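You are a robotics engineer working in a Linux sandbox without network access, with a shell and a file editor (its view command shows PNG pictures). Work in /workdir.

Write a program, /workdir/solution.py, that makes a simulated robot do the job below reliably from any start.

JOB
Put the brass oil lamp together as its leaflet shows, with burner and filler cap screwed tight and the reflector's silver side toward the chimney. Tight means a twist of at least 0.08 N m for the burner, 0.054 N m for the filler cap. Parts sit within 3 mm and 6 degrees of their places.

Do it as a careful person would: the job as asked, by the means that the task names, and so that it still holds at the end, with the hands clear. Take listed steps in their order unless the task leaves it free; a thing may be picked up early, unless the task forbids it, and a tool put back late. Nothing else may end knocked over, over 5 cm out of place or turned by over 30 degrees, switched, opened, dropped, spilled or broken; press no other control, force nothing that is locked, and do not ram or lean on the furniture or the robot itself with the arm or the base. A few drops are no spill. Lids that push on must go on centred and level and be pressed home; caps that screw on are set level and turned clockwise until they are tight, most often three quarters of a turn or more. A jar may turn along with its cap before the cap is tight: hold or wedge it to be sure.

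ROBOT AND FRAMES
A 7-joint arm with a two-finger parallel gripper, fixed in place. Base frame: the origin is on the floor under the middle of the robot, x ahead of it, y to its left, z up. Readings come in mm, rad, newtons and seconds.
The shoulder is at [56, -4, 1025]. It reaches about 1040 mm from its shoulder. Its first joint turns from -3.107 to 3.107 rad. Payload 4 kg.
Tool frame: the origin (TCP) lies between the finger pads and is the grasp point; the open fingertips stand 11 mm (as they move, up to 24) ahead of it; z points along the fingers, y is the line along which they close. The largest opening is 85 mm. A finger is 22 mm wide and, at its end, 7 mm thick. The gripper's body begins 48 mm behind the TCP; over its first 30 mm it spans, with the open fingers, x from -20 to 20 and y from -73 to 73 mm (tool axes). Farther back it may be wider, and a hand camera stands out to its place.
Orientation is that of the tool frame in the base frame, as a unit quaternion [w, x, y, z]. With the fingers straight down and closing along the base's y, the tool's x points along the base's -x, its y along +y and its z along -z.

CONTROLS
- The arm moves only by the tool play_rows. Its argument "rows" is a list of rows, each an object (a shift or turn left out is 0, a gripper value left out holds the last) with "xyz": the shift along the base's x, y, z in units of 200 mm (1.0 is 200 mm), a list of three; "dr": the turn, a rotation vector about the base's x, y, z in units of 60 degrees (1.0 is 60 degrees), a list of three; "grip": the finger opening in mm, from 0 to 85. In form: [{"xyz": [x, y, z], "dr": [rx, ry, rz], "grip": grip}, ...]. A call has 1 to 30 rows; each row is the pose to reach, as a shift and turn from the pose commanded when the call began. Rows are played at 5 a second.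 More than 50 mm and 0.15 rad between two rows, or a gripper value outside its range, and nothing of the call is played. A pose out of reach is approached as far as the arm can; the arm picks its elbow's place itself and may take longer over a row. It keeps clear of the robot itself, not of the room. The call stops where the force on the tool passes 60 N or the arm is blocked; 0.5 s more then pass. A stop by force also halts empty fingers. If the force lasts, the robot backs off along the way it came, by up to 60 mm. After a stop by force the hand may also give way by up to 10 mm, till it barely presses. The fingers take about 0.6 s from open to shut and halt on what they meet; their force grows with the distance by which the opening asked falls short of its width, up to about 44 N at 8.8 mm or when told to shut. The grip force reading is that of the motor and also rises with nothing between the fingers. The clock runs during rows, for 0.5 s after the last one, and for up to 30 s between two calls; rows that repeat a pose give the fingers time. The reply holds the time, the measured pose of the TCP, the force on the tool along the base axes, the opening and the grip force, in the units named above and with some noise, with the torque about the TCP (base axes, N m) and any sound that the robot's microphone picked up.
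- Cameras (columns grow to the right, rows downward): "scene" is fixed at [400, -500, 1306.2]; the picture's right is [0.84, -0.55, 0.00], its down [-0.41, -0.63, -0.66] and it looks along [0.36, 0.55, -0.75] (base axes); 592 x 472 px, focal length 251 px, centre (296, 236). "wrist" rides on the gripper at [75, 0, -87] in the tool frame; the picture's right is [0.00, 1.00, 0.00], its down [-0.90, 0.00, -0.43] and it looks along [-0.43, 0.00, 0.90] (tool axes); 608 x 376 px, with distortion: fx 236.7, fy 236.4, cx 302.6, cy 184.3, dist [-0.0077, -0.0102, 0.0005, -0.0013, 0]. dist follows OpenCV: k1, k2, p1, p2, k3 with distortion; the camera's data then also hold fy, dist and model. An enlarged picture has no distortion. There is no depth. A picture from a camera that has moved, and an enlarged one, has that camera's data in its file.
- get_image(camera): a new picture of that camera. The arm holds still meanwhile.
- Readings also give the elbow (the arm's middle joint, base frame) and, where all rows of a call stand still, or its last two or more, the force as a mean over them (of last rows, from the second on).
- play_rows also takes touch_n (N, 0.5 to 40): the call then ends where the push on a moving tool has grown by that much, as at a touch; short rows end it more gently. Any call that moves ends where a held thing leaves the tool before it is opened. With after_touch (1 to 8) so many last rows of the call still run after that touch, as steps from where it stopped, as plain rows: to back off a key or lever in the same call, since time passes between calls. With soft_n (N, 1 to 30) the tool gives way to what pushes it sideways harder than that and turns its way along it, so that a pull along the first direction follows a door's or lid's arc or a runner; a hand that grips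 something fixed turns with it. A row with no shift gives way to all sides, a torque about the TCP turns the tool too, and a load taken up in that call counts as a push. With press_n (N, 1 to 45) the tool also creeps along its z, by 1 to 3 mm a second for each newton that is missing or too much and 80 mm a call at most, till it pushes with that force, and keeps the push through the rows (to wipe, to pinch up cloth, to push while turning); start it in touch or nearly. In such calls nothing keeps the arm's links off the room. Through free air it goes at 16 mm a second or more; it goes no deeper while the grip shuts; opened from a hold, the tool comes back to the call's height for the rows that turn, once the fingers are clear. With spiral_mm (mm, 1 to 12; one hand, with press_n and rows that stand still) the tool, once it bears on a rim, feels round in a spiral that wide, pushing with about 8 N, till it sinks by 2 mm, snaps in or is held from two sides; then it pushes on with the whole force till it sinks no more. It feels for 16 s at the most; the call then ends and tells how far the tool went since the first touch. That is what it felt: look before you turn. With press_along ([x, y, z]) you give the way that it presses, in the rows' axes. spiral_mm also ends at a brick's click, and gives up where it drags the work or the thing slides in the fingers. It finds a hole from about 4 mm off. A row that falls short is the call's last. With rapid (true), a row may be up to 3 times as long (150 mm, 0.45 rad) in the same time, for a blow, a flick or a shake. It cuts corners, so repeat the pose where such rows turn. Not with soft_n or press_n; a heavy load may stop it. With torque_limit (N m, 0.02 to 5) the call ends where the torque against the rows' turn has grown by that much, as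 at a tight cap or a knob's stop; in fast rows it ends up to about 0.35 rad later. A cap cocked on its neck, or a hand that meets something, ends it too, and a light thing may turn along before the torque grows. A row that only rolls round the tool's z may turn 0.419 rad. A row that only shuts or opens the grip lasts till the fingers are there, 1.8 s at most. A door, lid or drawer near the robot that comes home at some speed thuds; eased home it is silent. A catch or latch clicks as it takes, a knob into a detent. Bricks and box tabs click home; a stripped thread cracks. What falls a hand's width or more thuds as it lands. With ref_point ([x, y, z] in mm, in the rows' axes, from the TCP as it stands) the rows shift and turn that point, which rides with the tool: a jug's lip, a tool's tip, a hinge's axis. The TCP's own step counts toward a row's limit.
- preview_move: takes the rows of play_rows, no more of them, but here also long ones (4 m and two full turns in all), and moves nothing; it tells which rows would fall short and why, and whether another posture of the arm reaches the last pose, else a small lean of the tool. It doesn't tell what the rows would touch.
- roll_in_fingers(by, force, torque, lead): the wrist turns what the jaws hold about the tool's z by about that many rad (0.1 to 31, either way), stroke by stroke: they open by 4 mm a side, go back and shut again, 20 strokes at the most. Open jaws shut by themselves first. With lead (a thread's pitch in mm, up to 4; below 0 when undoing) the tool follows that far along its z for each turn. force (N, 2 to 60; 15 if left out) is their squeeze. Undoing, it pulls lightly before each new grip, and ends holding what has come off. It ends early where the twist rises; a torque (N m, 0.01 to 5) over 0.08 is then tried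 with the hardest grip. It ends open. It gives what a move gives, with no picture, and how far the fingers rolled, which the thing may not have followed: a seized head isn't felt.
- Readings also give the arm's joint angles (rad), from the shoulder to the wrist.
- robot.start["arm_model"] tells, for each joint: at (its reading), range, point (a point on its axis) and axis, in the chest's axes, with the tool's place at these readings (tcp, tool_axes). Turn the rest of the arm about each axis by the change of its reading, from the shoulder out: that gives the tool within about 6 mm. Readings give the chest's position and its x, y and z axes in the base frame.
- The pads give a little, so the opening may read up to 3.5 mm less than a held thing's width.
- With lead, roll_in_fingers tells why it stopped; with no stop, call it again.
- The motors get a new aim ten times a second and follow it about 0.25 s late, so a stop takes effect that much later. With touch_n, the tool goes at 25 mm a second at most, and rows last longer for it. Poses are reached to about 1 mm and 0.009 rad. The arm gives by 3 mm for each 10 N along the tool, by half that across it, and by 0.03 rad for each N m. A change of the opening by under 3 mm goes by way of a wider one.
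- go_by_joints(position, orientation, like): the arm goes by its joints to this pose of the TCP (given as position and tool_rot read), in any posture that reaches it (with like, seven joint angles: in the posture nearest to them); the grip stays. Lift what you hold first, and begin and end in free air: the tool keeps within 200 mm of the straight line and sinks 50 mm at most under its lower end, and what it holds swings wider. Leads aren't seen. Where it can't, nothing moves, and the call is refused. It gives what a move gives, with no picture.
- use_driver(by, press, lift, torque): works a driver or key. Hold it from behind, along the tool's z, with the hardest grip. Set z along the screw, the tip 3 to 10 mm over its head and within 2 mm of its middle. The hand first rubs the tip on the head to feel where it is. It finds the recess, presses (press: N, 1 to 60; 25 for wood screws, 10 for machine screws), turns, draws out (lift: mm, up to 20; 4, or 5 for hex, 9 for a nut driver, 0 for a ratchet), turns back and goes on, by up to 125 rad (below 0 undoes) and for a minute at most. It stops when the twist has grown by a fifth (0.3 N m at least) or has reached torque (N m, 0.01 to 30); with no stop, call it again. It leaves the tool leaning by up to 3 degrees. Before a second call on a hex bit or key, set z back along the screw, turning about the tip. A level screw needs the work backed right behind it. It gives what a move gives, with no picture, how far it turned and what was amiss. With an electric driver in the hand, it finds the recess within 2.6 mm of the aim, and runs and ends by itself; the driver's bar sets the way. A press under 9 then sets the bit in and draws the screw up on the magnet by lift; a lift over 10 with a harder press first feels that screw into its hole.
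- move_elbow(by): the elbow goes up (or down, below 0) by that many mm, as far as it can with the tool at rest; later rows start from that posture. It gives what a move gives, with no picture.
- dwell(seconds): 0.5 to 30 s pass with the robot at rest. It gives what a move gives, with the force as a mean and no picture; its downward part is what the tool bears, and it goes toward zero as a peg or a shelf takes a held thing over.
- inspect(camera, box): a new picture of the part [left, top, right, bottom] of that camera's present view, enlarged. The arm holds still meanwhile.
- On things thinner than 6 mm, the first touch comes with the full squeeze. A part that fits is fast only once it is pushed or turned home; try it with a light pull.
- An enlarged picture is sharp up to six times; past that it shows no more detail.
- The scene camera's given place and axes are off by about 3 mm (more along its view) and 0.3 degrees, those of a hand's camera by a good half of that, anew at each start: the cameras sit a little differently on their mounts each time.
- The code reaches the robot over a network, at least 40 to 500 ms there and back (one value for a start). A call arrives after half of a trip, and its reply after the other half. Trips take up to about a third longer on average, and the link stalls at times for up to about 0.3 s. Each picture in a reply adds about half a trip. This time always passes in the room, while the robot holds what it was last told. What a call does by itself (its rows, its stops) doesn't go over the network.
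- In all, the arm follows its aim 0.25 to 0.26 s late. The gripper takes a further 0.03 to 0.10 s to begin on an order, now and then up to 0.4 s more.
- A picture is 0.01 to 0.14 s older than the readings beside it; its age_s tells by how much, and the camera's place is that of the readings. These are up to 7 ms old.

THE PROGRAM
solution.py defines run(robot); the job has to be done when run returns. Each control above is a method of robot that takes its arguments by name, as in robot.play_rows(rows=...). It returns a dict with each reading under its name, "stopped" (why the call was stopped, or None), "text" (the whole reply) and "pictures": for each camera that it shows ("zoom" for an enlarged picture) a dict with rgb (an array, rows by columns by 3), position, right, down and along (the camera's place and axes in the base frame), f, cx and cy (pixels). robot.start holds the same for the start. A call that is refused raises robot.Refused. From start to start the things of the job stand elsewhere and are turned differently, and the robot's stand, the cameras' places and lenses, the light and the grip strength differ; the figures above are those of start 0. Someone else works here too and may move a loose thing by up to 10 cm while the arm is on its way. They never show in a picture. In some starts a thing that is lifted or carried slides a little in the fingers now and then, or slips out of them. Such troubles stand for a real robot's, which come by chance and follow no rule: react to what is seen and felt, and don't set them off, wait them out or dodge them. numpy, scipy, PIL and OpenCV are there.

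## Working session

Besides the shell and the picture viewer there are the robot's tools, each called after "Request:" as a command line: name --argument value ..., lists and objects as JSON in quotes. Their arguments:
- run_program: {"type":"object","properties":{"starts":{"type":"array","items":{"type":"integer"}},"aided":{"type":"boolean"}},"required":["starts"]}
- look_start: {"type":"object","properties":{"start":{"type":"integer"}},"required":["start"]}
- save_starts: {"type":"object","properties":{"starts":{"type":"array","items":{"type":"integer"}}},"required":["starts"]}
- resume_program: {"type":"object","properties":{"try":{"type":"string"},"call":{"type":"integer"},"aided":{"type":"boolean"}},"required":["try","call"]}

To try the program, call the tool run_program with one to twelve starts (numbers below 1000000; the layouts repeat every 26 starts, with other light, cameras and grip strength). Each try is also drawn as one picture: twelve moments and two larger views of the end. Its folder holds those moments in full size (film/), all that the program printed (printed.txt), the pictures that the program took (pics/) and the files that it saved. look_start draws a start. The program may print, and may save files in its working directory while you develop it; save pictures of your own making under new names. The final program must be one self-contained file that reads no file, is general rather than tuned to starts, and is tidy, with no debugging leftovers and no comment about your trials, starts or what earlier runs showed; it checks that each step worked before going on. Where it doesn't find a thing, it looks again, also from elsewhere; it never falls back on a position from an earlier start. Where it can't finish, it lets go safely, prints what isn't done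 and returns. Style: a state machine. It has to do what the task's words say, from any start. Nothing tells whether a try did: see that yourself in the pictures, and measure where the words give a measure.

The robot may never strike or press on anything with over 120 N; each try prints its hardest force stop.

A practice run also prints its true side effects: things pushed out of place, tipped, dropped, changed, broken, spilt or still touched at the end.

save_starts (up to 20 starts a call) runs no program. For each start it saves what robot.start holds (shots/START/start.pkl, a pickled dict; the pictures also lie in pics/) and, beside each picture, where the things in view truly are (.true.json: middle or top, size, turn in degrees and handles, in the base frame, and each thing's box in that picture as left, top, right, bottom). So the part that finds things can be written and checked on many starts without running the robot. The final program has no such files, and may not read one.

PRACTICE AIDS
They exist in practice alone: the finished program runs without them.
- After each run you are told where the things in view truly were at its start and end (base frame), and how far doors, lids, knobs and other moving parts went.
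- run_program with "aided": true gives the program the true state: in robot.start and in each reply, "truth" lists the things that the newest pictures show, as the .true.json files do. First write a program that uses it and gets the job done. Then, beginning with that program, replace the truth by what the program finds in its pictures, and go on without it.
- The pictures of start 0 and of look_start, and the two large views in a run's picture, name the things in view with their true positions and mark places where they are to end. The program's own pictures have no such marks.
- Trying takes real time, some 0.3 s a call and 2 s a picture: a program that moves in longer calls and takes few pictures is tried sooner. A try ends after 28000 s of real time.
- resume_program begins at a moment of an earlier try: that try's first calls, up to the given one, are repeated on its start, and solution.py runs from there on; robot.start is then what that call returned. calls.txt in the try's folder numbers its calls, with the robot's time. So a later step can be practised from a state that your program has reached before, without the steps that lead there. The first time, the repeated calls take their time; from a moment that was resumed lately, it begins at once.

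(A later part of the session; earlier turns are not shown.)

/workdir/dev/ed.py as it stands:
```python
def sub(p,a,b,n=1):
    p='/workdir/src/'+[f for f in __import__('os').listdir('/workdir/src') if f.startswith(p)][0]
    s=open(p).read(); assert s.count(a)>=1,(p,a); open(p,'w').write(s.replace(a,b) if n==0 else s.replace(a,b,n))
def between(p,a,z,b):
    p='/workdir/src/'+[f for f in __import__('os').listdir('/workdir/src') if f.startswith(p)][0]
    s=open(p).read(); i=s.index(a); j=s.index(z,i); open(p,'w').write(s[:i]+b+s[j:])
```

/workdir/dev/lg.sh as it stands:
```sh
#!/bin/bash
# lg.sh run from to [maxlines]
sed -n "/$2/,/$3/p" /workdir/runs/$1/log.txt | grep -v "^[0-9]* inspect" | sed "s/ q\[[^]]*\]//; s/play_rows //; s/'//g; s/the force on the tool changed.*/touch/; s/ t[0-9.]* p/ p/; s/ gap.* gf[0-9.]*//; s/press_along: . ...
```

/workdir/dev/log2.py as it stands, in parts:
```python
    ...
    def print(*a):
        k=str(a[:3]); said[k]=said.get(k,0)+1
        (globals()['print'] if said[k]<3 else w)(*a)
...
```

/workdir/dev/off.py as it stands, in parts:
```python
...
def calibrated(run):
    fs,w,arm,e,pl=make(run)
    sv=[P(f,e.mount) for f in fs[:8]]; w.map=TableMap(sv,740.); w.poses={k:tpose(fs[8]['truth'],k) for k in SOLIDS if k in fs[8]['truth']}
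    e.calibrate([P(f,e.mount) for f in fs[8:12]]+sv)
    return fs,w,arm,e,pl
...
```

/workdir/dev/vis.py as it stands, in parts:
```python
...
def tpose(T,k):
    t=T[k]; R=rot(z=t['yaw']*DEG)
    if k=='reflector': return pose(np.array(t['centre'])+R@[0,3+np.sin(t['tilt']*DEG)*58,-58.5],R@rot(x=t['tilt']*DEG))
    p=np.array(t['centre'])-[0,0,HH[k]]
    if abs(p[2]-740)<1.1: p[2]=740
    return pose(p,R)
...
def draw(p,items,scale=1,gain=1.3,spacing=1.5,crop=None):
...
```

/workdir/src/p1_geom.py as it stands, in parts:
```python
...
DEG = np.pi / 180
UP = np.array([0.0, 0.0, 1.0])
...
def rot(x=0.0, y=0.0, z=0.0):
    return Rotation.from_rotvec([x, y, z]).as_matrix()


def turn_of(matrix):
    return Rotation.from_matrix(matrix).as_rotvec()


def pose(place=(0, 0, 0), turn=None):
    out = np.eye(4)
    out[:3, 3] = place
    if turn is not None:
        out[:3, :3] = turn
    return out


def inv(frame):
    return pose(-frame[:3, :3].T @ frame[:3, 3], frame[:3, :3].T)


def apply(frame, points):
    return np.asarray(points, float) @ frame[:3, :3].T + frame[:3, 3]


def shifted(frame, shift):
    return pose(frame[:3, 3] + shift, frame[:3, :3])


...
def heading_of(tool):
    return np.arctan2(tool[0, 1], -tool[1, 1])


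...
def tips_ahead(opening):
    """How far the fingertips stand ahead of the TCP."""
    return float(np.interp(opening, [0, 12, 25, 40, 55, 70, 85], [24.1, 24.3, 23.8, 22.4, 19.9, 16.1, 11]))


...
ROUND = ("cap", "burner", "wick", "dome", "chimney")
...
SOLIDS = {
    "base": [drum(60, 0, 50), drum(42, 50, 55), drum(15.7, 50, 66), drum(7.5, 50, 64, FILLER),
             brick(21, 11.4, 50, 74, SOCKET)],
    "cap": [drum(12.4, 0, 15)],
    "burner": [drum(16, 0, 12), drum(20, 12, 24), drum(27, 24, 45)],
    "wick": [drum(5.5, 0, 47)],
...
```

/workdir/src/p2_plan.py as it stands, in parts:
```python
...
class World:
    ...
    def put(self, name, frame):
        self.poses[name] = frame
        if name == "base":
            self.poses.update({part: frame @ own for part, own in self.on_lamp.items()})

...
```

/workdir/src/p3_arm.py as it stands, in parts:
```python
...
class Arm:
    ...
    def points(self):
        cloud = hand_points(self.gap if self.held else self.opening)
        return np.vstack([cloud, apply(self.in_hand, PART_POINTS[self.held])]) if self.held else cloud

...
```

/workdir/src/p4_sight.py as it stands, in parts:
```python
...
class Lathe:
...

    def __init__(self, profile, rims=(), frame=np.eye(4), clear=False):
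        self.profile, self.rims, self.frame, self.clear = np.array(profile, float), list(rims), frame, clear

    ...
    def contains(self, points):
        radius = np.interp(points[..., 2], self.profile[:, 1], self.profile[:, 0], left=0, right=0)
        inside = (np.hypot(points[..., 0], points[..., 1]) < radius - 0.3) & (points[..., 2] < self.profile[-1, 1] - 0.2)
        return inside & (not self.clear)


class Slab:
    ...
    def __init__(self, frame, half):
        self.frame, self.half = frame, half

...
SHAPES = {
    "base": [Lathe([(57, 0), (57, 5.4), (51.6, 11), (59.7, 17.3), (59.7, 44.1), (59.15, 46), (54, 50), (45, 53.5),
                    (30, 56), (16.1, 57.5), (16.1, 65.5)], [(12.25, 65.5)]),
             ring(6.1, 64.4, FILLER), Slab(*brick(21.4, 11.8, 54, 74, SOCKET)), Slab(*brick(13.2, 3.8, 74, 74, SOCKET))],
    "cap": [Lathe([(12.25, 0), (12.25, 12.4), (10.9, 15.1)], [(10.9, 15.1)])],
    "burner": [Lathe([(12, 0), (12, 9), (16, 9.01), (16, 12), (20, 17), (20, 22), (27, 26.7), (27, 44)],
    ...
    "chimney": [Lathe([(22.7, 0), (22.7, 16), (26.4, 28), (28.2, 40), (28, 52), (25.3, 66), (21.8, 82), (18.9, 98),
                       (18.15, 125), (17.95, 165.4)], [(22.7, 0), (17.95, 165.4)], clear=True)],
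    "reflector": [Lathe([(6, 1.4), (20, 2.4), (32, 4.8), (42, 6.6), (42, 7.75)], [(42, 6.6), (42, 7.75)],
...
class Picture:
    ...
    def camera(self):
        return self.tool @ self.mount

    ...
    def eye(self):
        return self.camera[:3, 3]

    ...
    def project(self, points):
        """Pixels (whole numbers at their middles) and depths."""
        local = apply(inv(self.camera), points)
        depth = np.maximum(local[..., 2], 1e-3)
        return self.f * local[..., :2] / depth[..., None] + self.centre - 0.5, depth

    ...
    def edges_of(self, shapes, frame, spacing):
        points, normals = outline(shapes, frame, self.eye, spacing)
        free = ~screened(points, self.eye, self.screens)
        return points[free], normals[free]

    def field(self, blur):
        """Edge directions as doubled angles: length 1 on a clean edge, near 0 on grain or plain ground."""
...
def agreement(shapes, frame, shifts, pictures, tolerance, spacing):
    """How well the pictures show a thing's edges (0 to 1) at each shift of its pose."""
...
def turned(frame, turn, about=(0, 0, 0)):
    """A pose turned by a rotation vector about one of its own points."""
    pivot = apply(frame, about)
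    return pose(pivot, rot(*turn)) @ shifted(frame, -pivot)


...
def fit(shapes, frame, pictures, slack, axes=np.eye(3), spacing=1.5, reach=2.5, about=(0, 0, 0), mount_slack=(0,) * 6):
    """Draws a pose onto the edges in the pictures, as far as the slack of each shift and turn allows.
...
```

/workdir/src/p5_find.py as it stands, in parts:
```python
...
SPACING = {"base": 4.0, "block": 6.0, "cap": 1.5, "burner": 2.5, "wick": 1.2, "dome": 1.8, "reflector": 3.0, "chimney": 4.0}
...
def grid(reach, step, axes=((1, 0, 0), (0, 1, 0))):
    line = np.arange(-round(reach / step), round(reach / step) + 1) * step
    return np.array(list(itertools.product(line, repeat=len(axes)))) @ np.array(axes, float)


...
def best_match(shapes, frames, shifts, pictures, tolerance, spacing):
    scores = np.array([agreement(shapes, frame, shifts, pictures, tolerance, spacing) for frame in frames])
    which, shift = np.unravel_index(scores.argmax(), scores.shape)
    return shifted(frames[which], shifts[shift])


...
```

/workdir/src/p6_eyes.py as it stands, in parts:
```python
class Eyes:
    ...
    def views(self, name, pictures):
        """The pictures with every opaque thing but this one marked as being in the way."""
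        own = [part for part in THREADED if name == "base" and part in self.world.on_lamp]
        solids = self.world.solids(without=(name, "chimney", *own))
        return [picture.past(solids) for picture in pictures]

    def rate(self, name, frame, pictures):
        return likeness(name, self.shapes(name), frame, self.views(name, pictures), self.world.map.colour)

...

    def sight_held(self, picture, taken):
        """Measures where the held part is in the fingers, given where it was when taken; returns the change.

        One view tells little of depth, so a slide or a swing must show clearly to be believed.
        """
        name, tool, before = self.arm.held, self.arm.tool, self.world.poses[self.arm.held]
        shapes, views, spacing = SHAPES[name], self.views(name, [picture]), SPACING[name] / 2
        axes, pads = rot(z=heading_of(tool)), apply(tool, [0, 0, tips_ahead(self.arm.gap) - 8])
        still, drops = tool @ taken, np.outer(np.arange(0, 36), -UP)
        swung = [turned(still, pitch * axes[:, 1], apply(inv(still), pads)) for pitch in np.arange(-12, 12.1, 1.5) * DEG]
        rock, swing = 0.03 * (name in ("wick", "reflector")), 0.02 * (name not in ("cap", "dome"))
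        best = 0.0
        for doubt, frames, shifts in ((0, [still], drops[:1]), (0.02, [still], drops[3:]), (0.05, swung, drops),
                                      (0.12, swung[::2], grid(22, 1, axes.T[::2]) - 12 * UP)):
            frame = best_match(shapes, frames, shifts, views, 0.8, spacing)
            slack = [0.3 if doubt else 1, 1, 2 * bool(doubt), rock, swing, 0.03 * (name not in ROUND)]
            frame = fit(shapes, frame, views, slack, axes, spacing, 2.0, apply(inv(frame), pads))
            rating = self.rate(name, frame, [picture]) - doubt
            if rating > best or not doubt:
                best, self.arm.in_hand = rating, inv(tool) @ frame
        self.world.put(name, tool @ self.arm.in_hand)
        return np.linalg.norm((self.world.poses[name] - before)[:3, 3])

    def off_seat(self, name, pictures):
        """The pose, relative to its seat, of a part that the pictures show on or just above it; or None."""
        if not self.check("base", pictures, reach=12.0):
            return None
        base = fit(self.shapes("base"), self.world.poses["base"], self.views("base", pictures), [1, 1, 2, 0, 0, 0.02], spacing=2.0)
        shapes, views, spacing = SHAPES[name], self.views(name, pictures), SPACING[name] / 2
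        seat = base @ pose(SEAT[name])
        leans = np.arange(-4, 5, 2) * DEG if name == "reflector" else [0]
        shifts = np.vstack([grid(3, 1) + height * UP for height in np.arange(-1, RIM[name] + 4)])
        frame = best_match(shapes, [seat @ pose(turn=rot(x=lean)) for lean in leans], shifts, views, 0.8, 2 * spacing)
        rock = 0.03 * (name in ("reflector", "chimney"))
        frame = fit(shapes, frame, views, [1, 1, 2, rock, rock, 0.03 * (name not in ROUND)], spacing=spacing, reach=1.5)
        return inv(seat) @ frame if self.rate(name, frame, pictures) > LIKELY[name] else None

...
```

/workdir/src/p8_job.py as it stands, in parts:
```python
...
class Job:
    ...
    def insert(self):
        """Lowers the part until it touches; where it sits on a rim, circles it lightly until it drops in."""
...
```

```bash
cd /workdir && python - <<'E'
import sys; sys.path.insert(0,'dev')
from ed import *
sub('p4','[(22.7, 0), (17.95, 165.4)], clear=True)]','[(16.4, 165.4)])]')
sub('p4','def __init__(self, profile, rims=(), frame=np.eye(4), clear=False):\n        self.profile, self.rims, self.frame, self.clear = np.array(profile, float), list(rims), frame, clear','def __init__(self, profile, rims=(), frame=np.eye(4)):\n        self.profile, self.rims, self.frame = np.array(profile, float), list(rims), frame')
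sub('p4','''        inside = (np.hypot(points[..., 0], points[..., 1]) < radius - 0.3) & (points[..., 2] < self.profile[-1, 1] - 0.2)
        return inside & (not self.clear)''','''        return (np.hypot(points[..., 0], points[..., 1]) < radius - 0.3) & (points[..., 2] < self.profile[-1, 1] - 0.2)''')
E
python dev/d7.py chimney runs/021_start13 runs/021_start7 runs/021_start2 runs/021_start9 runs/019_start5 runs/020_start2; ls runs/017_start3 | head -8; grep -c . runs/017_start3/log.txt; grep -h "STATE" runs/017_start3/log.txt | tail -3;  grep -l "CARRY chimney" runs/*/v*.json | cut -d/ -f2 | uniq -c
```

```text
021_start13  319 chimney   0.48 d[27.6 -0.6 18.3] err[13.2 -0.3  1.7] tilt 12.1/1 0.5s
021_start13  324 chimney   0.46 d[-6.7 -0.5 17.4] err[-0.6 -1.3  4.5] tilt 2.3/1 0.4s
021_start7   363 chimney   0.60 d[ 0.4 -0.2  0. ] err[ 0.3  0.7 -0.3] tilt 0.2/0 0.4s
021_start7   376 chimney   0.61 d[ 0.4 -0.1  0. ] err[ 0.3  0.1 -0. ] tilt 0.8/1 0.4s
021_start2   326 chimney   0.62 d[ 1.5  0.2 -0. ] err[ 0.1 -0.5  0.2] tilt 0.6/0 0.4s
021_start9   338 chimney   0.60 d[ 0.7 -0.   0. ] err[ 0.5  0.9 -0. ] tilt 0.8/1 0.4s
019_start5   334 chimney   0.58 d[ 1.3  0.2 -0. ] err[ 0.6 -0.4  0.2] tilt 0.5/0 0.4s
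calls.txt
film
film.png
log.txt
pics
printed.txt
solution.py
v005.json
296
      1 019_start5
      5 021_start13
      1 021_start2
      4 021_start7
      1 021_start9Traceback (most recent call last):
  File "/workdir/dev/d7.py", line 9, in <module>
    fs,w,arm,e,pl=calibrated(run); C=calls(run); dz=(w.table-740)*UP; seen=0
                  ~~~~~~~~~~^^^^^
  File "/workdir/dev/off.py", line 8, in calibrated
    fs,w,arm,e,pl=make(run)
                  ~~~~^^^^^
  File "/workdir/dev/off.py", line 4, in make
    fs,M=setup(run); s=int(run.split('start')[1])%26
         ~~~~~^^^^^
  File "/workdir/dev/d6.py", line 7, in setup
    fs=frames(run); f=fs[0]
                      ~~^^^
IndexError: list index out of range
```

```bash
cd /workdir && cat > dev/d10.py <<'E'
from off import *
run='runs/021_start13'
fs,w,arm,e,pl=calibrated(run); dz=(w.table-740)*UP; ims=[]
for f in [f for f in fs if f['call'] in (319,324)]:
    T=f['truth']; w.poses={k:shifted(tpose(T,k),dz) for k in SOLIDS if k in T}; p=P(f,e.mount); tool=p.tool
    axes=rot(z=heading_of(tool)); pads=apply(tool,[0,0,tips_ahead(f['gap'])-8]); F0=w.poses['chimney']
    still=pose(np.r_[pads[:2],F0[2,3]+21.5]); v=e.views('chimney',[p]); print(apply(inv(tool),F0[:3,3]))
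    for pitch in (-12,-6,-3,-1.5,0,1.5,3,6,12):
        fr=turned(still,pitch*DEG*axes[:,1],apply(inv(still),pads))
        a=agreement(SHAPES['chimney'],fr,np.outer(np.arange(0,36),-UP),v,.8,2); print(pitch,a.argmax(),(a[14:28]*100).round().astype(int))
    arm.tool=tool; arm.gap=f['gap']; arm.held='chimney'; e.sight_held(p,inv(tool)@still)
    ims+=[draw(p,[('chimney',w.poses['chimney'])],2.2,spacing=4,crop=30),draw(p,[('chimney',F0)],2.2,spacing=400,crop=130)]
cat(ims,'/tmp/a.png',4)
E
python dev/d10.py; dev/lg.sh 021_start13 "STATE PICK chimney" "PUT_BACK" 30
```

```text
[ -3.49  -0.93 172.73]
-12 21 [30 29 31 28 36 40 43 46 43 36 29 26 27 26]
-6 20 [16 15 15 24 27 32 33 32 29 24 20 21 20 19]
-3 19 [10 12 13 22 28 36 35 26 21 18 14 12 12 12]
-1.5 19 [17 14 21 31 36 39 38 30 21 16 17 14 13 11]
0 18 [15 18 25 27 31 30 26 17 15 13 14 11 16 15]
1.5 18 [25 32 35 36 40 37 26 19 19 18 16 14 17 14]
3 17 [29 27 34 38 35 35 32 26 24 27 27 25 23 25]
6 17 [26 27 33 34 33 26 28 26 23 19 20 22 22 18]
12 15 [36 39 36 24 25 22 19 19 23 22 21 19 19 16]
[ -3.38  -1.7  173.03]
-12 21 [28 28 28 27 35 40 42 44 37 29 27 25 27 26]
-6 21 [10 10 14 22 27 30 30 32 28 25 21 22 20 20]
-3 20 [13 11 19 24 32 35 36 27 22 18 13 14 13 10]
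-1.5 18 [17 17 28 34 41 36 35 28 22 17 17 13 13 15]
0 19 [17 26 29 28 30 30 23 16 15 16 13 14 13 15]
1.5 17 [27 31 35 39 36 36 25 22 17 18 16 18 18 16]
3 18 [28 30 37 37 39 34 28 26 25 25 27 27 24 24]
6 16 [26 28 35 34 33 26 26 23 21 20 19 20 19 17]
12 15 [36 37 33 26 22 19 21 21 21 20 21 17 16 18]
## STATE PICK chimney 
309 {touch_n: 5, n: 13, g: 56.0, d: [20.9, -3.9, -39.4]} p[735.6, -156.2, 930.5] F[-0.3, 0.3, 0.3] Tz0.03 
310 {touch_n: 5, n: 12, g: 56.0, d: [0.1, -1.0, -40.1]} p[736.1, -157.7, 889.9] F[0.1, -0.5, -0.5] Tz-0.01 
311 {n: 2, g: 56.0, d: [-0.4, 0.5, 0.5]} p[735.6, -156.2, 891.2] F[0.1, 0.7, 0.0] Tz0.02 
312 {n: 2, g: 56.0, d: [0.1, -1.0, -0.8]} p[735.2, -157.3, 891.3] F[0.8, -0.4, -0.1] Tz0.0 
## check chimney True 0.69 [ 734.7 -157.2  739.7] d [-1.  0.  0.] yaw -0.0 tilt 0.0 vs truth [-0.3 -0.2  0.2]
314 {n: 2, g: 0.0, d: [0.0, 0.0, 0.0]} p[734.8, -157.7, 890.7] F[0.4, 0.0, 0.8] Tz0.05 
315 {n: 5, g: 0.0, d: [0.0, 0.0, 28.0]} p[734.8, -158.4, 919.2] F[-0.2, 0.2, -0.4] Tz0.03 
      truth chimney [733.0, -156.0, 829.0] y120.0 t1
## STATE CARRY chimney 
316 {n: 13, g: 0.0, d: [-87.6, 20.6, 188.5]} p[648.0, -137.6, 1107.8] F[-0.5, 0.7, -0.8] Tz-0.01 
      truth chimney [646.0, -136.0, 1017.0] y120.0 t1
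317 {n: 10, g: 0.0, d: [-86.7, 99.7, -0.1]} p[561.1, -37.8, 1107.4] F[1.2, -0.1, -1.4] Tz-0.02 
      truth chimney [559.0, -36.0, 1017.0] y123.0 t1
318 {n: 7, g: 0.0, d: [0.2, -0.1, -59.7]} p[561.2, -37.5, 1047.9] F[0.8, 1.2, -0.7] Tz0.01 
      truth chimney [559.0, -36.0, 957.0] y124.0 t1
## RECOVER chimney the chimney cant be made out in the fingers
## STATE RECOVER chimney the chimney cant be made out in the fingers
320 {n: 5, g: 0.0, d: [0.0, 0.0, 25.0]} p[561.4, -37.1, 1073.5] F[-0.2, -0.5, -0.7] Tz-0.02 
      truth chimney [560.0, -35.0, 983.0] y124.0 t1
## STATE CARRY chimney the chimney cant be made out in the fingers
321 {n: 6, g: 0.0, d: [0.0, 0.0, 34.2]} p[561.5, -37.5, 1107.3] F[-0.9, 0.0, -0.9] Tz0.01 
      truth chimney [559.0, -36.0, 1017.0] y124.0 t1
322 {n: 2, g: 0.0, d: [-0.2, -0.4, 0.4]} p[561.3, -37.6, 1107.2] F[0.0, 0.2, -2.6] Tz0.01 
323 {n: 7, g: 0.0, d: [-0.0, -0.3, -59.5]} p[561.6, -38.2, 1047.2] F[-0.1, -0.7, 0.1] Tz0.0 
      truth chimney [560.0, -36.0, 957.0] y124.0 t1
## RECOVER chimney the chimney cant be made out in the fingers
## STATE RECOVER chimney the chimney cant be made out in the fingers
325 {n: 5, g: 0.0, d: [0.0, 0.0, 25.0]} p[561.6, -38.5, 1073.0] F[0.1, 0.2, 0.0] Tz-0.04 
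      truth chimney [560.0, -37.0, 982.0] y124.0 t1
```

View /tmp/a.png

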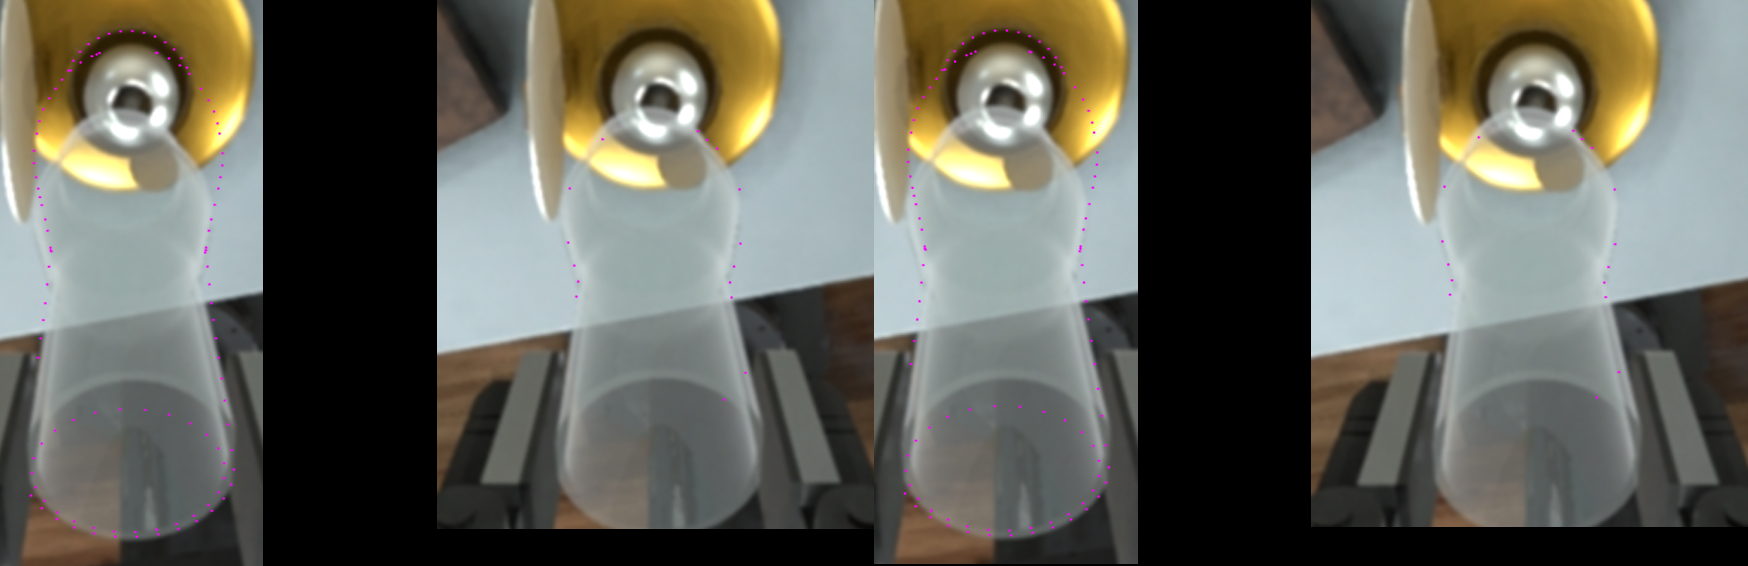

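```bash
cd /workdir && python - <<'E'
import sys; sys.path.insert(0,'dev')
from ed import *
between('p6','    def sight_held(','    def off_seat(','''    def sight_held(self, picture, taken):
        """Measures where the held part is in the fingers, given where it was when taken; returns the change.

        One view tells little of depth, so a slide or a swing must show clearly to be believed.
        """
        name, tool, before = self.arm.held, self.arm.tool, self.world.poses[self.arm.held]
        shapes, views, spacing = SHAPES[name], self.views(name, [picture]), SPACING[name] / 2
        axes, pads = rot(z=heading_of(tool)), apply(tool, [0, 0, tips_ahead(self.arm.gap) - 8])
        still, drops, swings = tool @ taken, np.outer(np.arange(0, 36), -UP), name not in ("cap", "dome")

        def swung(*degrees):
            return [turned(still, angle * swings * DEG * axes[:, 1], apply(inv(still), pads)) for angle in degrees]

        trials = [(0, [still], drops[:1]), (0.02, [still], drops[3:]),
                  (0.12, swung(*range(-12, 13, 3)), grid(22, 1, axes.T[::2]) - 12 * UP)]
        trials += [(0.03 + 0.004 * abs(angle), swung(angle - 1, angle, angle + 1), drops) for angle in range(-12, 13, 3) if swings]
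        best = -np.inf
        for doubt, frames, shifts in trials:
            frame = best_match(shapes, frames, shifts, views, 0.8, spacing)
            slack = [0.5 if doubt else 1, 1, 2 * bool(doubt), 0.03 * (name in ("wick", "reflector")), 0.02 * swings,
                     0.03 * (name not in ROUND)]
            frame = fit(shapes, frame, views, slack, axes, spacing, 2.0, apply(inv(frame), pads))
            rating = self.rate(name, frame, [picture]) - doubt
            if rating > best:
                best, self.arm.in_hand = rating, inv(tool) @ frame
        self.world.put(name, tool @ self.arm.in_hand)
        return np.linalg.norm((self.world.poses[name] - before)[:3, 3])

''')
E
python dev/d7.py cap,burner,wick,dome,reflector,chimney runs/021_start13 runs/021_start7 runs/021_start2 runs/021_start9 runs/019_start5
```

```text
021_start13   47 cap       0.59 d[ 0.6 -0.1  0. ] err[ 0.2 -0.1  2. ] tilt 0.3/0 0.2s
021_start13  139 burner    0.78 d[0.6 0.  0.3] err[-0.5  0.   0.3] tilt 1.1/1 1.0s
021_start13  218 wick      0.58 d[-0.5 -0.3  0. ] err[-0.9 -0.4  0. ] tilt 1.4/1 0.6s
021_start13  232 wick      0.55 d[ 0.5 -0.1 -0. ] err[-0.4 -0.  -0.1] tilt 1.9/2 0.7s
021_start13  267 dome      0.69 d[ 0.4  0.1 -0. ] err[-0.9 -0.7  0.3] tilt 0.2/0 0.2s
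021_start13  293 reflector 0.75 d[-1.3 -0.3 -0. ] err[-0.8  0.4 -0.8] tilt 1.0/0 1.2s
021_start13  319 chimney   0.48 d[27.6 -0.7 18.3] err[13.2 -0.3  1.7] tilt 12.1/1 0.8s
021_start13  324 chimney   0.46 d[-6.7 -0.5 17.7] err[-0.7 -1.3  4.2] tilt 2.2/1 0.8s
021_start7    47 cap       0.48 d[-0.5 -0.2 -0. ] err[0.5 0.3 0.2] tilt 0.2/0 0.2s
021_start7   114 burner    0.67 d[-2.2 -0.1  3.8] err[0.3 0.2 0.3] tilt 5.8/5 1.0s
021_start7   118 burner    0.71 d[-2.3 -0.1  3.8] err[ 1.3 -0.6  0.5] tilt 6.0/6 1.0s
021_start7   174 burner    0.63 d[-0.6 -0.1  0.4] err[ 0.9 -0.3  0.1] tilt 0.1/0 1.0s
021_start7   248 wick      0.64 d[-0.3 -0.5  0. ] err[-0.5  0.  -0.8] tilt 2.4/2 0.6s
021_start7   264 wick      0.60 d[ 1.2 -0.  -0. ] err[-0.   0.6 -0.6] tilt 1.5/2 0.6s
021_start7   298 dome      0.64 d[ 1.2 -0.1  0.9] err[-0.7  0.1 -0.9] tilt 0.2/0 0.3s
021_start7   324 reflector 0.67 d[-0.1 -0.7  0. ] err[ 0.9 -0.3  3.7] tilt 0.7/1 1.3s
021_start7   338 reflector 0.70 d[-0.3 -0.9  0. ] err[1.  0.3 3.6] tilt 1.0/1 1.3s
021_start7   363 chimney   0.60 d[ 0.4 -0.2  0. ] err[ 0.3  0.7 -0.3] tilt 0.2/0 0.9s
021_start7   376 chimney   0.61 d[ 0.4 -0.1  0. ] err[ 0.3  0.1 -0. ] tilt 0.8/1 0.9s
021_start2    47 cap       0.50 d[ 0.8  0.3 -0. ] err[ 0.5 -0.7  1.5] tilt 0.2/1 0.3s
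021_start2    51 cap       0.53 d[0.  0.3 1.3] err[-0.5 -0.1 -0.2] tilt 0.6/0 0.3s
021_start2   133 burner    0.74 d[-0.5  0.1 -0. ] err[-0.9  0.4 -0.5] tilt 0.6/0 1.2s
021_start2   197 wick      0.66 d[-0.5 -0.2  0. ] err[-1.1  0.1 -1. ] tilt 2.5/2 0.8s
021_start2   234 dome      0.66 d[ 0.1  0.2 -0. ] err[-0.  -0.4 -0.2] tilt 0.3/0 0.3s
021_start2   299 reflector 0.77 d[-1.  0.  0.] err[ 0.1 -0.1 -0.1] tilt 0.4/0 1.3s
021_start2   326 chimney   0.62 d[ 1.5  0.2 -0. ] err[ 0.1 -0.5  0.2] tilt 0.6/0 0.9s
021_start9    50 cap       0.53 d[-0.5  0.   0.5] err[ 0.2 -0.1 -0.9] tilt 0.2/0 0.2s
021_start9    53 cap       0.50 d[-0.3  0.  -0. ] err[-0.  -0.2 -0.1] tilt 0.3/0 0.2s
021_start9   112 burner    0.77 d[-1.2  0.   0. ] err[ 0.1 -0.3 -0.1] tilt 0.5/0 1.0s
021_start9   188 wick      0.62 d[-0.3  0.1  0. ] err[-0.2 -0.7 -1.1] tilt 1.9/2 0.6s
021_start9   252 dome      0.67 d[ 1.7  0.1 -0. ] err[-0.4  0.1 -0.5] tilt 0.1/0 0.3s
021_start9   314 reflector 0.76 d[-0.7 -0.1  0. ] err[-0.1  0.1 -0.4] tilt 0.6/0 1.3s
021_start9   338 chimney   0.60 d[ 0.7 -0.   0. ] err[ 0.5  0.9 -0. ] tilt 0.8/1 0.9s
019_start5    45 cap       0.65 d[-0.6  0.3 -0. ] err[-0.5 -0.8 -0. ] tilt 0.3/1 0.2s
019_start5   124 burner    0.77 d[-0.4  0.3 -0. ] err[-0.4 -0.5 -0.3] tilt 0.4/0 1.1s
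019_start5   198 wick      0.60 d[-0.2  0.3  0. ] err[-0.8 -0.2 -0.8] tilt 0.9/1 0.7s
019_start5   231 dome      0.65 d[1.3 0.3 0.5] err[-0.4 -0.8 -0.8] tilt 0.0/0 0.3s
019_start5   262 reflector 0.73 d[-0.9 -0.2  0. ] err[-0.5 -0.2 -0.7] tilt 0.8/1 1.3s
019_start5   266 reflector 0.75 d[-0.7 -0.4  0. ] err[-0.8 -0.4 -0.6] tilt 1.0/1 1.2s
019_start5   334 chimney   0.58 d[ 1.3  0.2 -0. ] err[ 0.6 -0.4  0.2] tilt 0.5/0 0.8s
```

```bash
cd /workdir && cat > dev/d10.py <<'E'
from off import *
ims=[]
for run,c in (('runs/021_start13',319),('runs/021_start13',324),('runs/021_start2',326)):
    fs,w,arm,e,pl=calibrated(run); dz=(w.table-740)*UP
    f=[f for f in fs if f['call']==c][0]
    T=f['truth']; w.poses={k:shifted(tpose(T,k),dz) for k in SOLIDS if k in T}; p=P(f,e.mount); tool=p.tool
    axes=rot(z=heading_of(tool)); F=w.poses['chimney']; v=e.views('chimney',[p])
    for r in (2,2,1): F=fit(SHAPES['chimney'],F,v,[1,1,1,.02,.02,0],axes,2,r,about=[0,0,120])
    print(apply(inv(tool),F[:3,3]),turn_of(F[:3,:3]@w.poses['chimney'][:3,:3].T)@axes/DEG,e.rate('chimney',F,[p]),agreement(SHAPES['chimney'],F,np.zeros((1,3)),v,.6,2))
    pts,n=v[0].edges_of(SHAPES['chimney'],F,2); q,d=p.project(pts); a=n@p.camera[:3,:3]; fl=p.field(.6*p.f/p.project(F[:3,3])[1])
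    s=(fl[np.round(q[:,1]).astype(int),np.round(q[:,0]).astype(int)]*np.exp(-2j*np.arctan2(a[:,1],a[:,0]))).real
    S=4; im=cv2.resize(np.clip(p.d['rgb']*1.3,0,255).astype(np.uint8),None,fx=S,fy=S,interpolation=cv2.INTER_CUBIC)
    for u,k in zip((q+.5)*S-.5,s): cv2.circle(im,(int(u[0]),int(u[1])),2,(0,200,0) if k>.5 else (255,160,0) if k>.15 else (255,0,0),-1)
    lo=(q.min(0)*S-30).astype(int); hi=(q.max(0)*S+30).astype(int); ims.append(im[lo[1]:hi[1],lo[0]:hi[0]])
cat(ims,'/tmp/a.png',4)
E
python dev/d10.py
```

```text
[ -4.72  -1.98 173.96] [ 0.83 -0.08  0.  ] 0.5138748331672349 [0.51]
[ -3.18  -2.83 172.47] [ 0.58  0.12 -0.  ] 0.39594593877377715 [0.4]
[  1.82  -0.17 150.88] [ 0.22 -0.59 -0.  ] 0.6313010958343627 [0.63]
```

View /tmp/a.png

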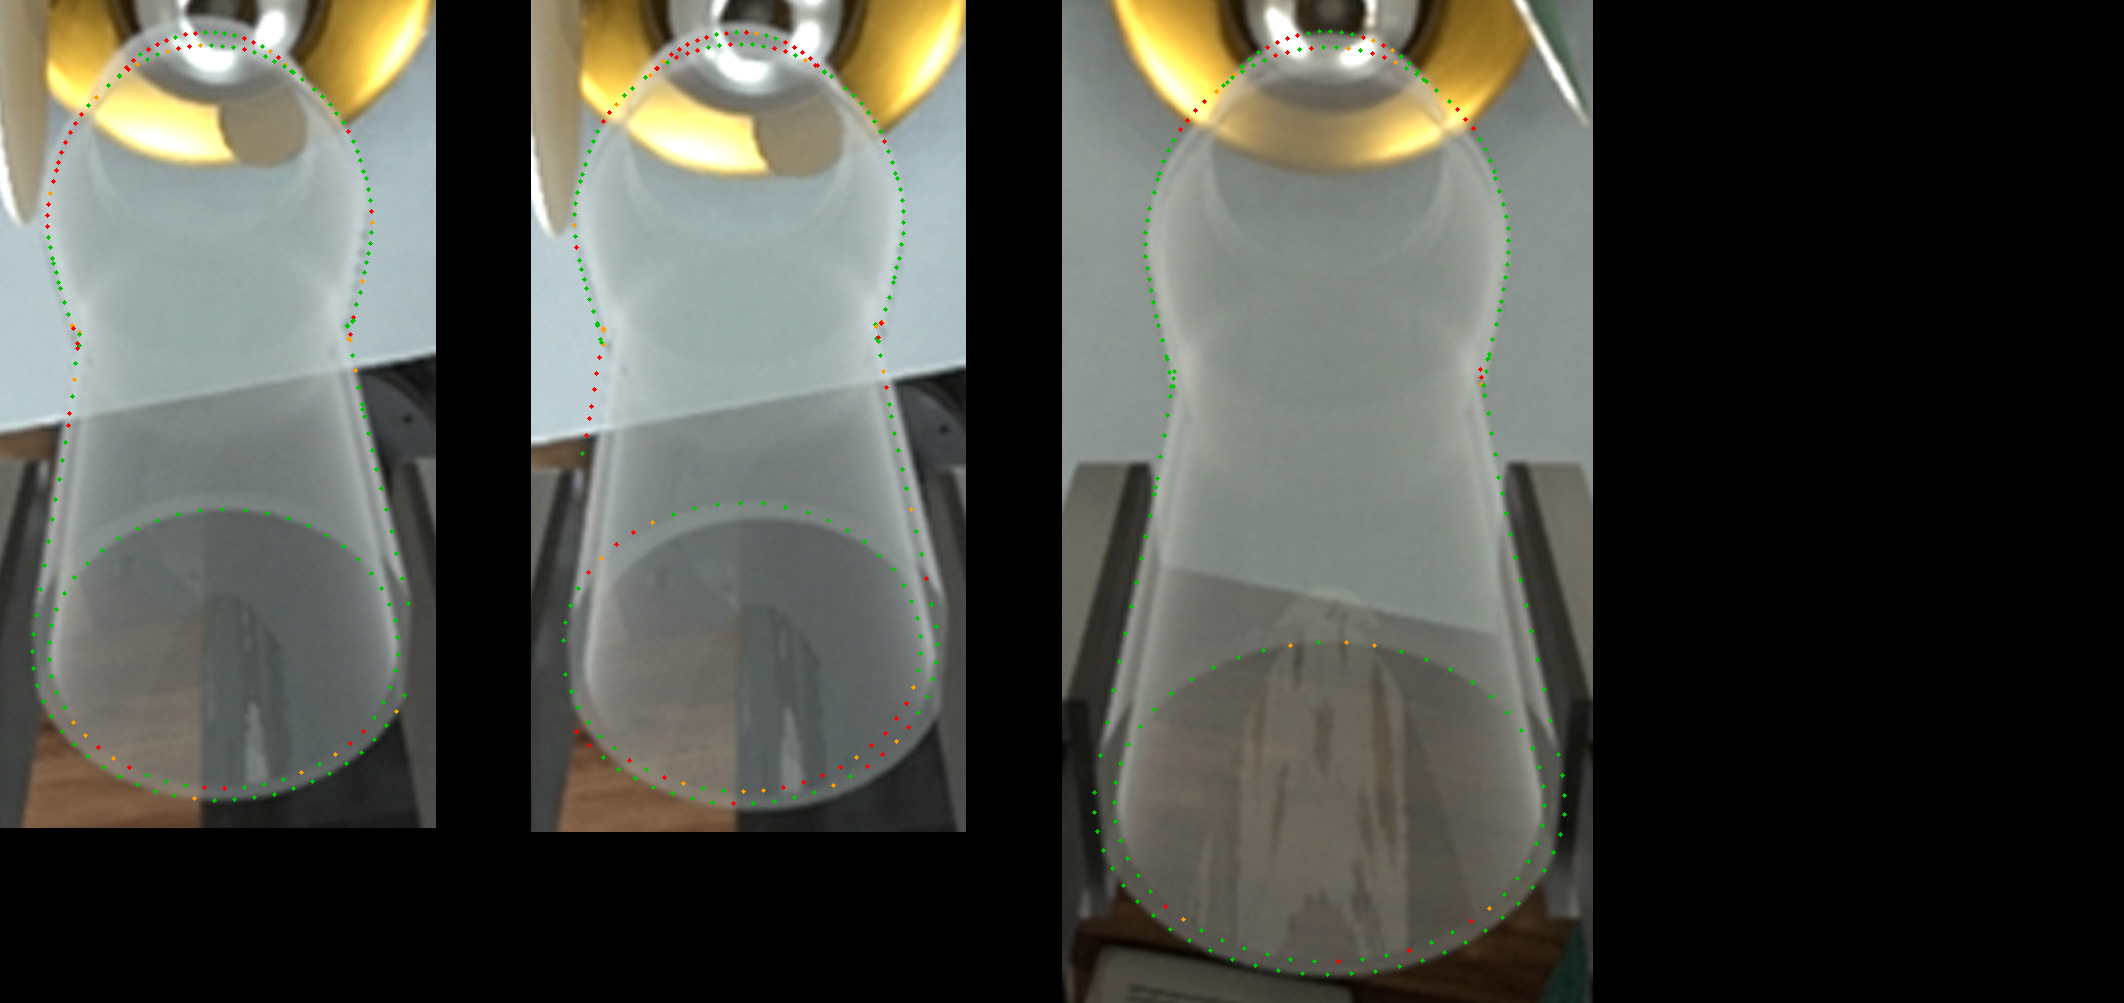

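```bash
cd /workdir && dev/lg.sh 021_start7 "STATE CARRY chimney" "STATE VERIFY chimney" 70; grep -h "short\|STATE INSERT" runs/021_start{13,7,2,9}/log.txt runs/019_start5/log.txt | cut -c4-30 | paste - - | awk '{printf "%s %s; ", $3, $NF}'
```

```text
## STATE CARRY chimney 
360 {n: 12, g: 0.0, d: [0.0, 0.0, 189.6]} p[446.9, -66.6, 1109.9] F[-0.4, -0.2, 0.6] Tz0.0 
      truth chimney [446.0, -66.0, 1040.0] y82.0 t0
361 {n: 13, g: 0.0, d: [172.4, -109.6, -0.8]} p[619.8, -175.6, 1107.6] F[0.1, -0.1, -1.1] Tz-0.01 
      truth chimney [619.0, -176.0, 1038.0] y87.0 t0
362 {n: 7, g: 0.0, d: [-0.5, -0.6, -58.5]} p[619.8, -175.5, 1051.3] F[-0.5, 1.0, -0.8] Tz0.0 
      truth chimney [619.0, -176.0, 981.0] y87.0 t0
## held chimney 0.42 [ 6.000e-01 -1.000e-01  1.509e+02] d [ 0.4 -0.1  0. ] tilt 0.0 vs truth [2.  0.3 0.9]
## check base True 0.65 [ 640.7 -180.8  741.2] d [-0.8  0.7  0. ] yaw -163.5 tilt 0.0 vs truth [-1.3  0.2  1.2]
## STATE INSERT chimney 
364 {touch_n: 5, n: 11, g: 0.0, d: [19.7, -5.2, -32.2]} p[639.4, -181.5, 1018.2] F[0.2, -0.3, 0.2] Tz0.0 
      truth chimney [639.0, -181.0, 948.0] y87.0 t0
365 {n: 2, g: 0.0, d: [0.1, 0.8, 0.9]} p[640.0, -180.7, 1019.2] F[0.1, 0.3, -1.3] Tz-0.01 
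366 {n: 2, g: 0.0, d: [-0.5, 0.0, -0.1]} p[639.3, -180.5, 1019.0] F[-0.8, 0.0, -0.8] Tz-0.03 
367 {touch_n: 3, n: 25, g: 0.0, d: [-0.0, -0.0, -44.9]} p[638.7, -180.8, 993.4] F[1.1, 0.8, 1.1] Tz-0.01 ["stopped in row 16: touch
      truth chimney [638.0, -181.0, 924.0] y87.0 t0
368 {press_n: 3, n: 17, g: 0.0, d: [0.0, 0.0, 0.0]} p[638.2, -180.9, 993.3] F[1.0, -0.5, 2.1] Tz0.01 
369 {press_n: 3, n: 17, g: 0.0, d: [0.0, 0.0, 0.0]} p[638.6, -180.7, 993.2] F[-0.5, 0.0, 2.4] Tz-0.01 
370 {press_n: 3, n: 17, g: 0.0, d: [0.0, 0.0, 0.0]} p[638.4, -180.4, 993.3] F[1.0, 0.4, 2.6] Tz-0.03 
371 {touch_n: 3, n: 9, g: 0.0, d: [0.0, 0.0, 8.0]} p[638.3, -181.7, 999.8] F[0.1, -0.4, -0.6] Tz0.0 
      truth chimney [638.0, -181.0, 930.0] y87.0 t0
## RECOVER chimney the chimney did not go in
## STATE RECOVER chimney the chimney did not go in
372 {n: 5, g: 0.0, d: [0.0, 0.0, 25.0]} p[638.3, -181.6, 1025.0] F[-0.6, 0.6, -0.6] Tz-0.01 
      truth chimney [638.0, -181.0, 955.0] y87.0 t0
## STATE CARRY chimney the chimney did not go in
373 {n: 8, g: 0.0, d: [0.0, 0.0, 84.1]} p[638.7, -181.7, 1108.8] F[0.2, 1.0, -0.9] Tz-0.02 
      truth chimney [638.0, -181.0, 1039.0] y87.0 t0
374 {n: 2, g: 0.0, d: [-20.6, 6.1, 0.3]} p[618.2, -174.4, 1109.4] F[0.1, 0.2, -0.8] Tz-0.02 
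      truth chimney [618.0, -174.0, 1040.0] y87.0 t0
375 {n: 7, g: 0.0, d: [-0.1, -1.2, -60.3]} p[618.5, -176.5, 1049.6] F[0.7, -0.1, -0.9] Tz0.03 
      truth chimney [618.0, -177.0, 980.0] y87.0 t1
## held chimney 0.41 [ 7.000e-01 -1.000e-01  1.509e+02] d [0.2 0.  0. ] tilt 0.0 vs truth [ 2.  -0.4  1.2]
## check base True 0.68 [ 640.9 -181.4  741.2] d [ 0.2 -0.6  0. ] yaw -161.4 tilt 0.0 vs truth [-1.1 -0.4  1.2]
## STATE INSERT chimney the chimney did not go in
377 {touch_n: 5, n: 11, g: 0.0, d: [21.1, -4.8, -30.5]} p[638.7, -180.7, 1018.9] F[-0.1, -0.2, -0.4] Tz0.0 
      truth chimney [638.0, -181.0, 949.0] y89.0 t0
378 {n: 2, g: 0.0, d: [0.9, -0.6, 0.2]} p[639.5, -181.5, 1019.6] F[-0.1, -0.3, -0.7] Tz-0.02 
379 {touch_n: 3, n: 25, g: 0.0, d: [-0.0, -0.0, -45.5]} p[639.7, -181.0, 993.3] F[-0.5, 0.1, 0.9] Tz0.03 ["stopped in row 16: touch
      truth chimney [639.0, -181.0, 924.0] y89.0 t0
380 {press_n: 3, n: 17, g: 0.0, d: [0.0, 0.0, 0.0]} p[639.8, -180.5, 993.1] F[-0.4, 0.8, 2.8] Tz0.03 
381 {press_n: 3, n: 17, g: 0.0, d: [0.0, 0.0, 0.0]} p[639.3, -180.8, 993.1] F[0.6, 0.4, 3.2] Tz0.0 
382 {press_n: 3, n: 17, g: 0.0, d: [0.0, 0.0, 0.0]} p[639.4, -180.7, 993.1] F[-0.2, 0.6, 2.2] Tz0.02 
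383 {touch_n: 3, n: 9, g: 0.0, d: [0.0, 0.0, 8.0]} p[638.7, -180.6, 1000.0] F[0.2, -0.8, -0.3] Tz0.02 
      truth chimney [638.0, -180.0, 930.0] y90.0 t0
## RECOVER chimney the chimney did not go in
## STATE RECOVER chimney the chimney did not go in
384 {n: 5, g: 0.0, d: [0.0, 0.0, 25.0]} p[638.9, -180.5, 1024.5] F[-0.2, 0.7, -1.4] Tz-0.02 
      truth chimney [638.0, -180.0, 955.0] y90.0 t0
## STATE CARRY chimney the chimney did not go in
385 {n: 8, g: 0.0, d: [0.0, 0.0, 84.6]} p[639.8, -179.5, 1109.9] F[0.5, -0.4, -1.2] Tz-0.05 
      truth chimney [639.0, -179.0, 1040.0] y90.0 t0
386 {n: 2, g: 0.0, d: [-21.8, 2.6, -0.8]} p[617.6, -178.0, 1106.8] F[0.0, -0.5, -0.4] Tz-0.03 
      truth chimney [617.0, -179.0, 1037.0] y90.0 t1
387 {n: 7, g: 0.0, d: [0.4, 1.1, -57.7]} p[617.4, -176.7, 1050.8] F[0.1, -0.5, -1.3] Tz0.02 
      truth chimney [617.0, -177.0, 981.0] y90.0 t0
## held chimney 0.40 [ 6.000e-01 -1.000e-01  1.509e+02] d [-0.2 -0.  -0. ] tilt 0.0 vs truth [1.8 0.1 1.4]
## check base True 0.69 [ 641.2 -181.4  741.2] d [0.3 0.  0. ] yaw -162.4 tilt 0.0 vs truth [-0.8 -0.4  1.2]
## STATE INSERT chimney the chimney did not go in
389 {touch_n: 5, n: 11, g: 0.0, d: [22.7, -4.6, -31.7]} p[640.2, -181.8, 1018.3] F[0.5, 0.1, -0.9] Tz0.05 
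      truth chimney [639.0, -181.0, 949.0] y89.0 t0
390 {n: 2, g: 0.0, d: [-0.1, 0.5, 0.8]} p[640.5, -181.5, 1019.2] F[-0.5, -0.6, -0.7] Tz-0.03 
391 {touch_n: 3, n: 25, g: 0.0, d: [-0.0, -0.0, -45.1]} p[640.4, -180.6, 992.9] F[0.4, 0.2, 1.1] Tz-0.01 ["stopped in row 16: touch
      truth chimney [639.0, -180.0, 923.0] y89.0 t0
392 {press_n: 3, n: 17, g: 0.0, d: [0.0, 0.0, 0.0]} p[640.4, -180.6, 992.9] F[0.6, -0.6, 2.1] Tz0.0 
393 {press_n: 3, n: 17, g: 0.0, d: [0.0, 0.0, 0.0]} p[640.6, -180.7, 992.8] F[-0.4, 1.0, 2.4] Tz-0.04 
394 {press_n: 3, n: 17, g: 0.0, d: [0.0, 0.0, 0.0]} p[640.4, -180.9, 992.8] F[0.3, -0.9, 1.7] Tz-0.01 
395 {touch_n: 3, n: 9, g: 0.0, d: [0.0, 0.0, 8.0]} p[640.4, -181.0, 1000.4] F[0.0, -0.8, -0.2] Tz-0.03 
      truth chimney [639.0, -181.0, 931.0] y89.0 t1
## RECOVER chimney the chimney did not go in
cap 5.1; burner 4.5; wick wick; STATE dome; STATE reflector; STATE cap; STATE bur; STATE wick; wick 2.6; dome 0.3; reflector the; STATE chimney; chimney ch; chimney 0.4; cap 4.2; burner 3.5; wick 0.0; dome 0.1; reflector -0.1; chimney 0.2; cap 3.1; burner 4.0; wick -0.5; dome 0.3; reflector -0.0; chimney 0.1; cap 2.9; burner 4.0; wick -0.1; dome -0.0; reflector the; reflector the; STATE chimney;  -0.2; 
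```

```bash
cd /workdir && cat > dev/berr.py <<'E'
import sys,re,numpy as np,collections
for run in sys.argv[1:]:
    st=None; D=collections.OrderedDict()
    for l in open(run+'/log.txt'):
        if l.startswith('## STATE'): st=l.split()[2][:3]+'.'+l.split()[3][:2]
        m=re.match(r'## check base True.*vs truth \[(.*)\]',l)
        if m and st[:3] in('CAR','VER'): D.setdefault(st,np.array(m[1].split(),float))
    print(run[5:],' '.join(f"{k}({v[0]:.1f},{v[1]:.1f})" for k,v in D.items()))
E
python dev/berr.py runs/021_start{13,7,2,9} runs/019_start5
```

```text
021_start13 CAR.ca(-0.1,-0.1) VER.ca(0.2,0.2) CAR.bu(0.3,0.5) VER.bu(-0.5,0.4) CAR.wi(-0.4,0.3) VER.wi(-0.6,-0.3) CAR.do(-0.7,-0.5) VER.do(-0.7,-0.4) CAR.re(-0.4,-0.5) VER.re(-0.5,-0.3)
021_start7 CAR.ca(0.0,0.3) VER.ca(0.1,-0.4) CAR.bu(1.2,1.3) VER.bu(-0.0,-0.6) CAR.wi(0.1,-0.2) VER.wi(0.6,-0.0) CAR.do(1.0,-0.3) VER.do(0.6,-0.1) CAR.re(1.1,0.4) VER.re(-0.5,-0.5) CAR.ch(-1.3,0.2) VER.ch(-0.2,-0.0)
021_start2 CAR.ca(0.0,-0.3) VER.ca(-0.0,-0.3) CAR.bu(0.1,0.1) VER.bu(0.3,0.5) CAR.wi(0.4,0.1) VER.wi(0.4,0.0) CAR.do(0.2,0.3) VER.do(0.3,0.3) CAR.re(0.1,0.4) VER.re(0.1,-0.2) CAR.ch(-0.4,0.1) VER.ch(-0.1,0.2)
021_start9 CAR.ca(0.7,-0.2) VER.ca(0.3,0.2) CAR.bu(0.6,0.4) VER.bu(0.2,-0.4) CAR.wi(0.3,-0.8) VER.wi(0.4,-0.4) CAR.do(0.5,-0.5) VER.do(0.2,-0.2) CAR.re(0.2,-0.2) VER.re(0.1,-0.1) CAR.ch(0.3,-0.6) VER.ch(0.2,-0.5)
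019_start5 CAR.ca(0.3,0.2) VER.ca(-0.3,-0.1) CAR.bu(0.0,0.3) VER.bu(-0.0,-0.3) CAR.wi(0.4,-0.3) VER.wi(0.1,-0.2) CAR.do(0.3,-0.2) VER.do(0.1,-0.0) CAR.re(0.0,-0.4) VER.re(0.2,-0.3) CAR.ch(0.6,-0.2) VER.ch(-0.1,-0.0)
```

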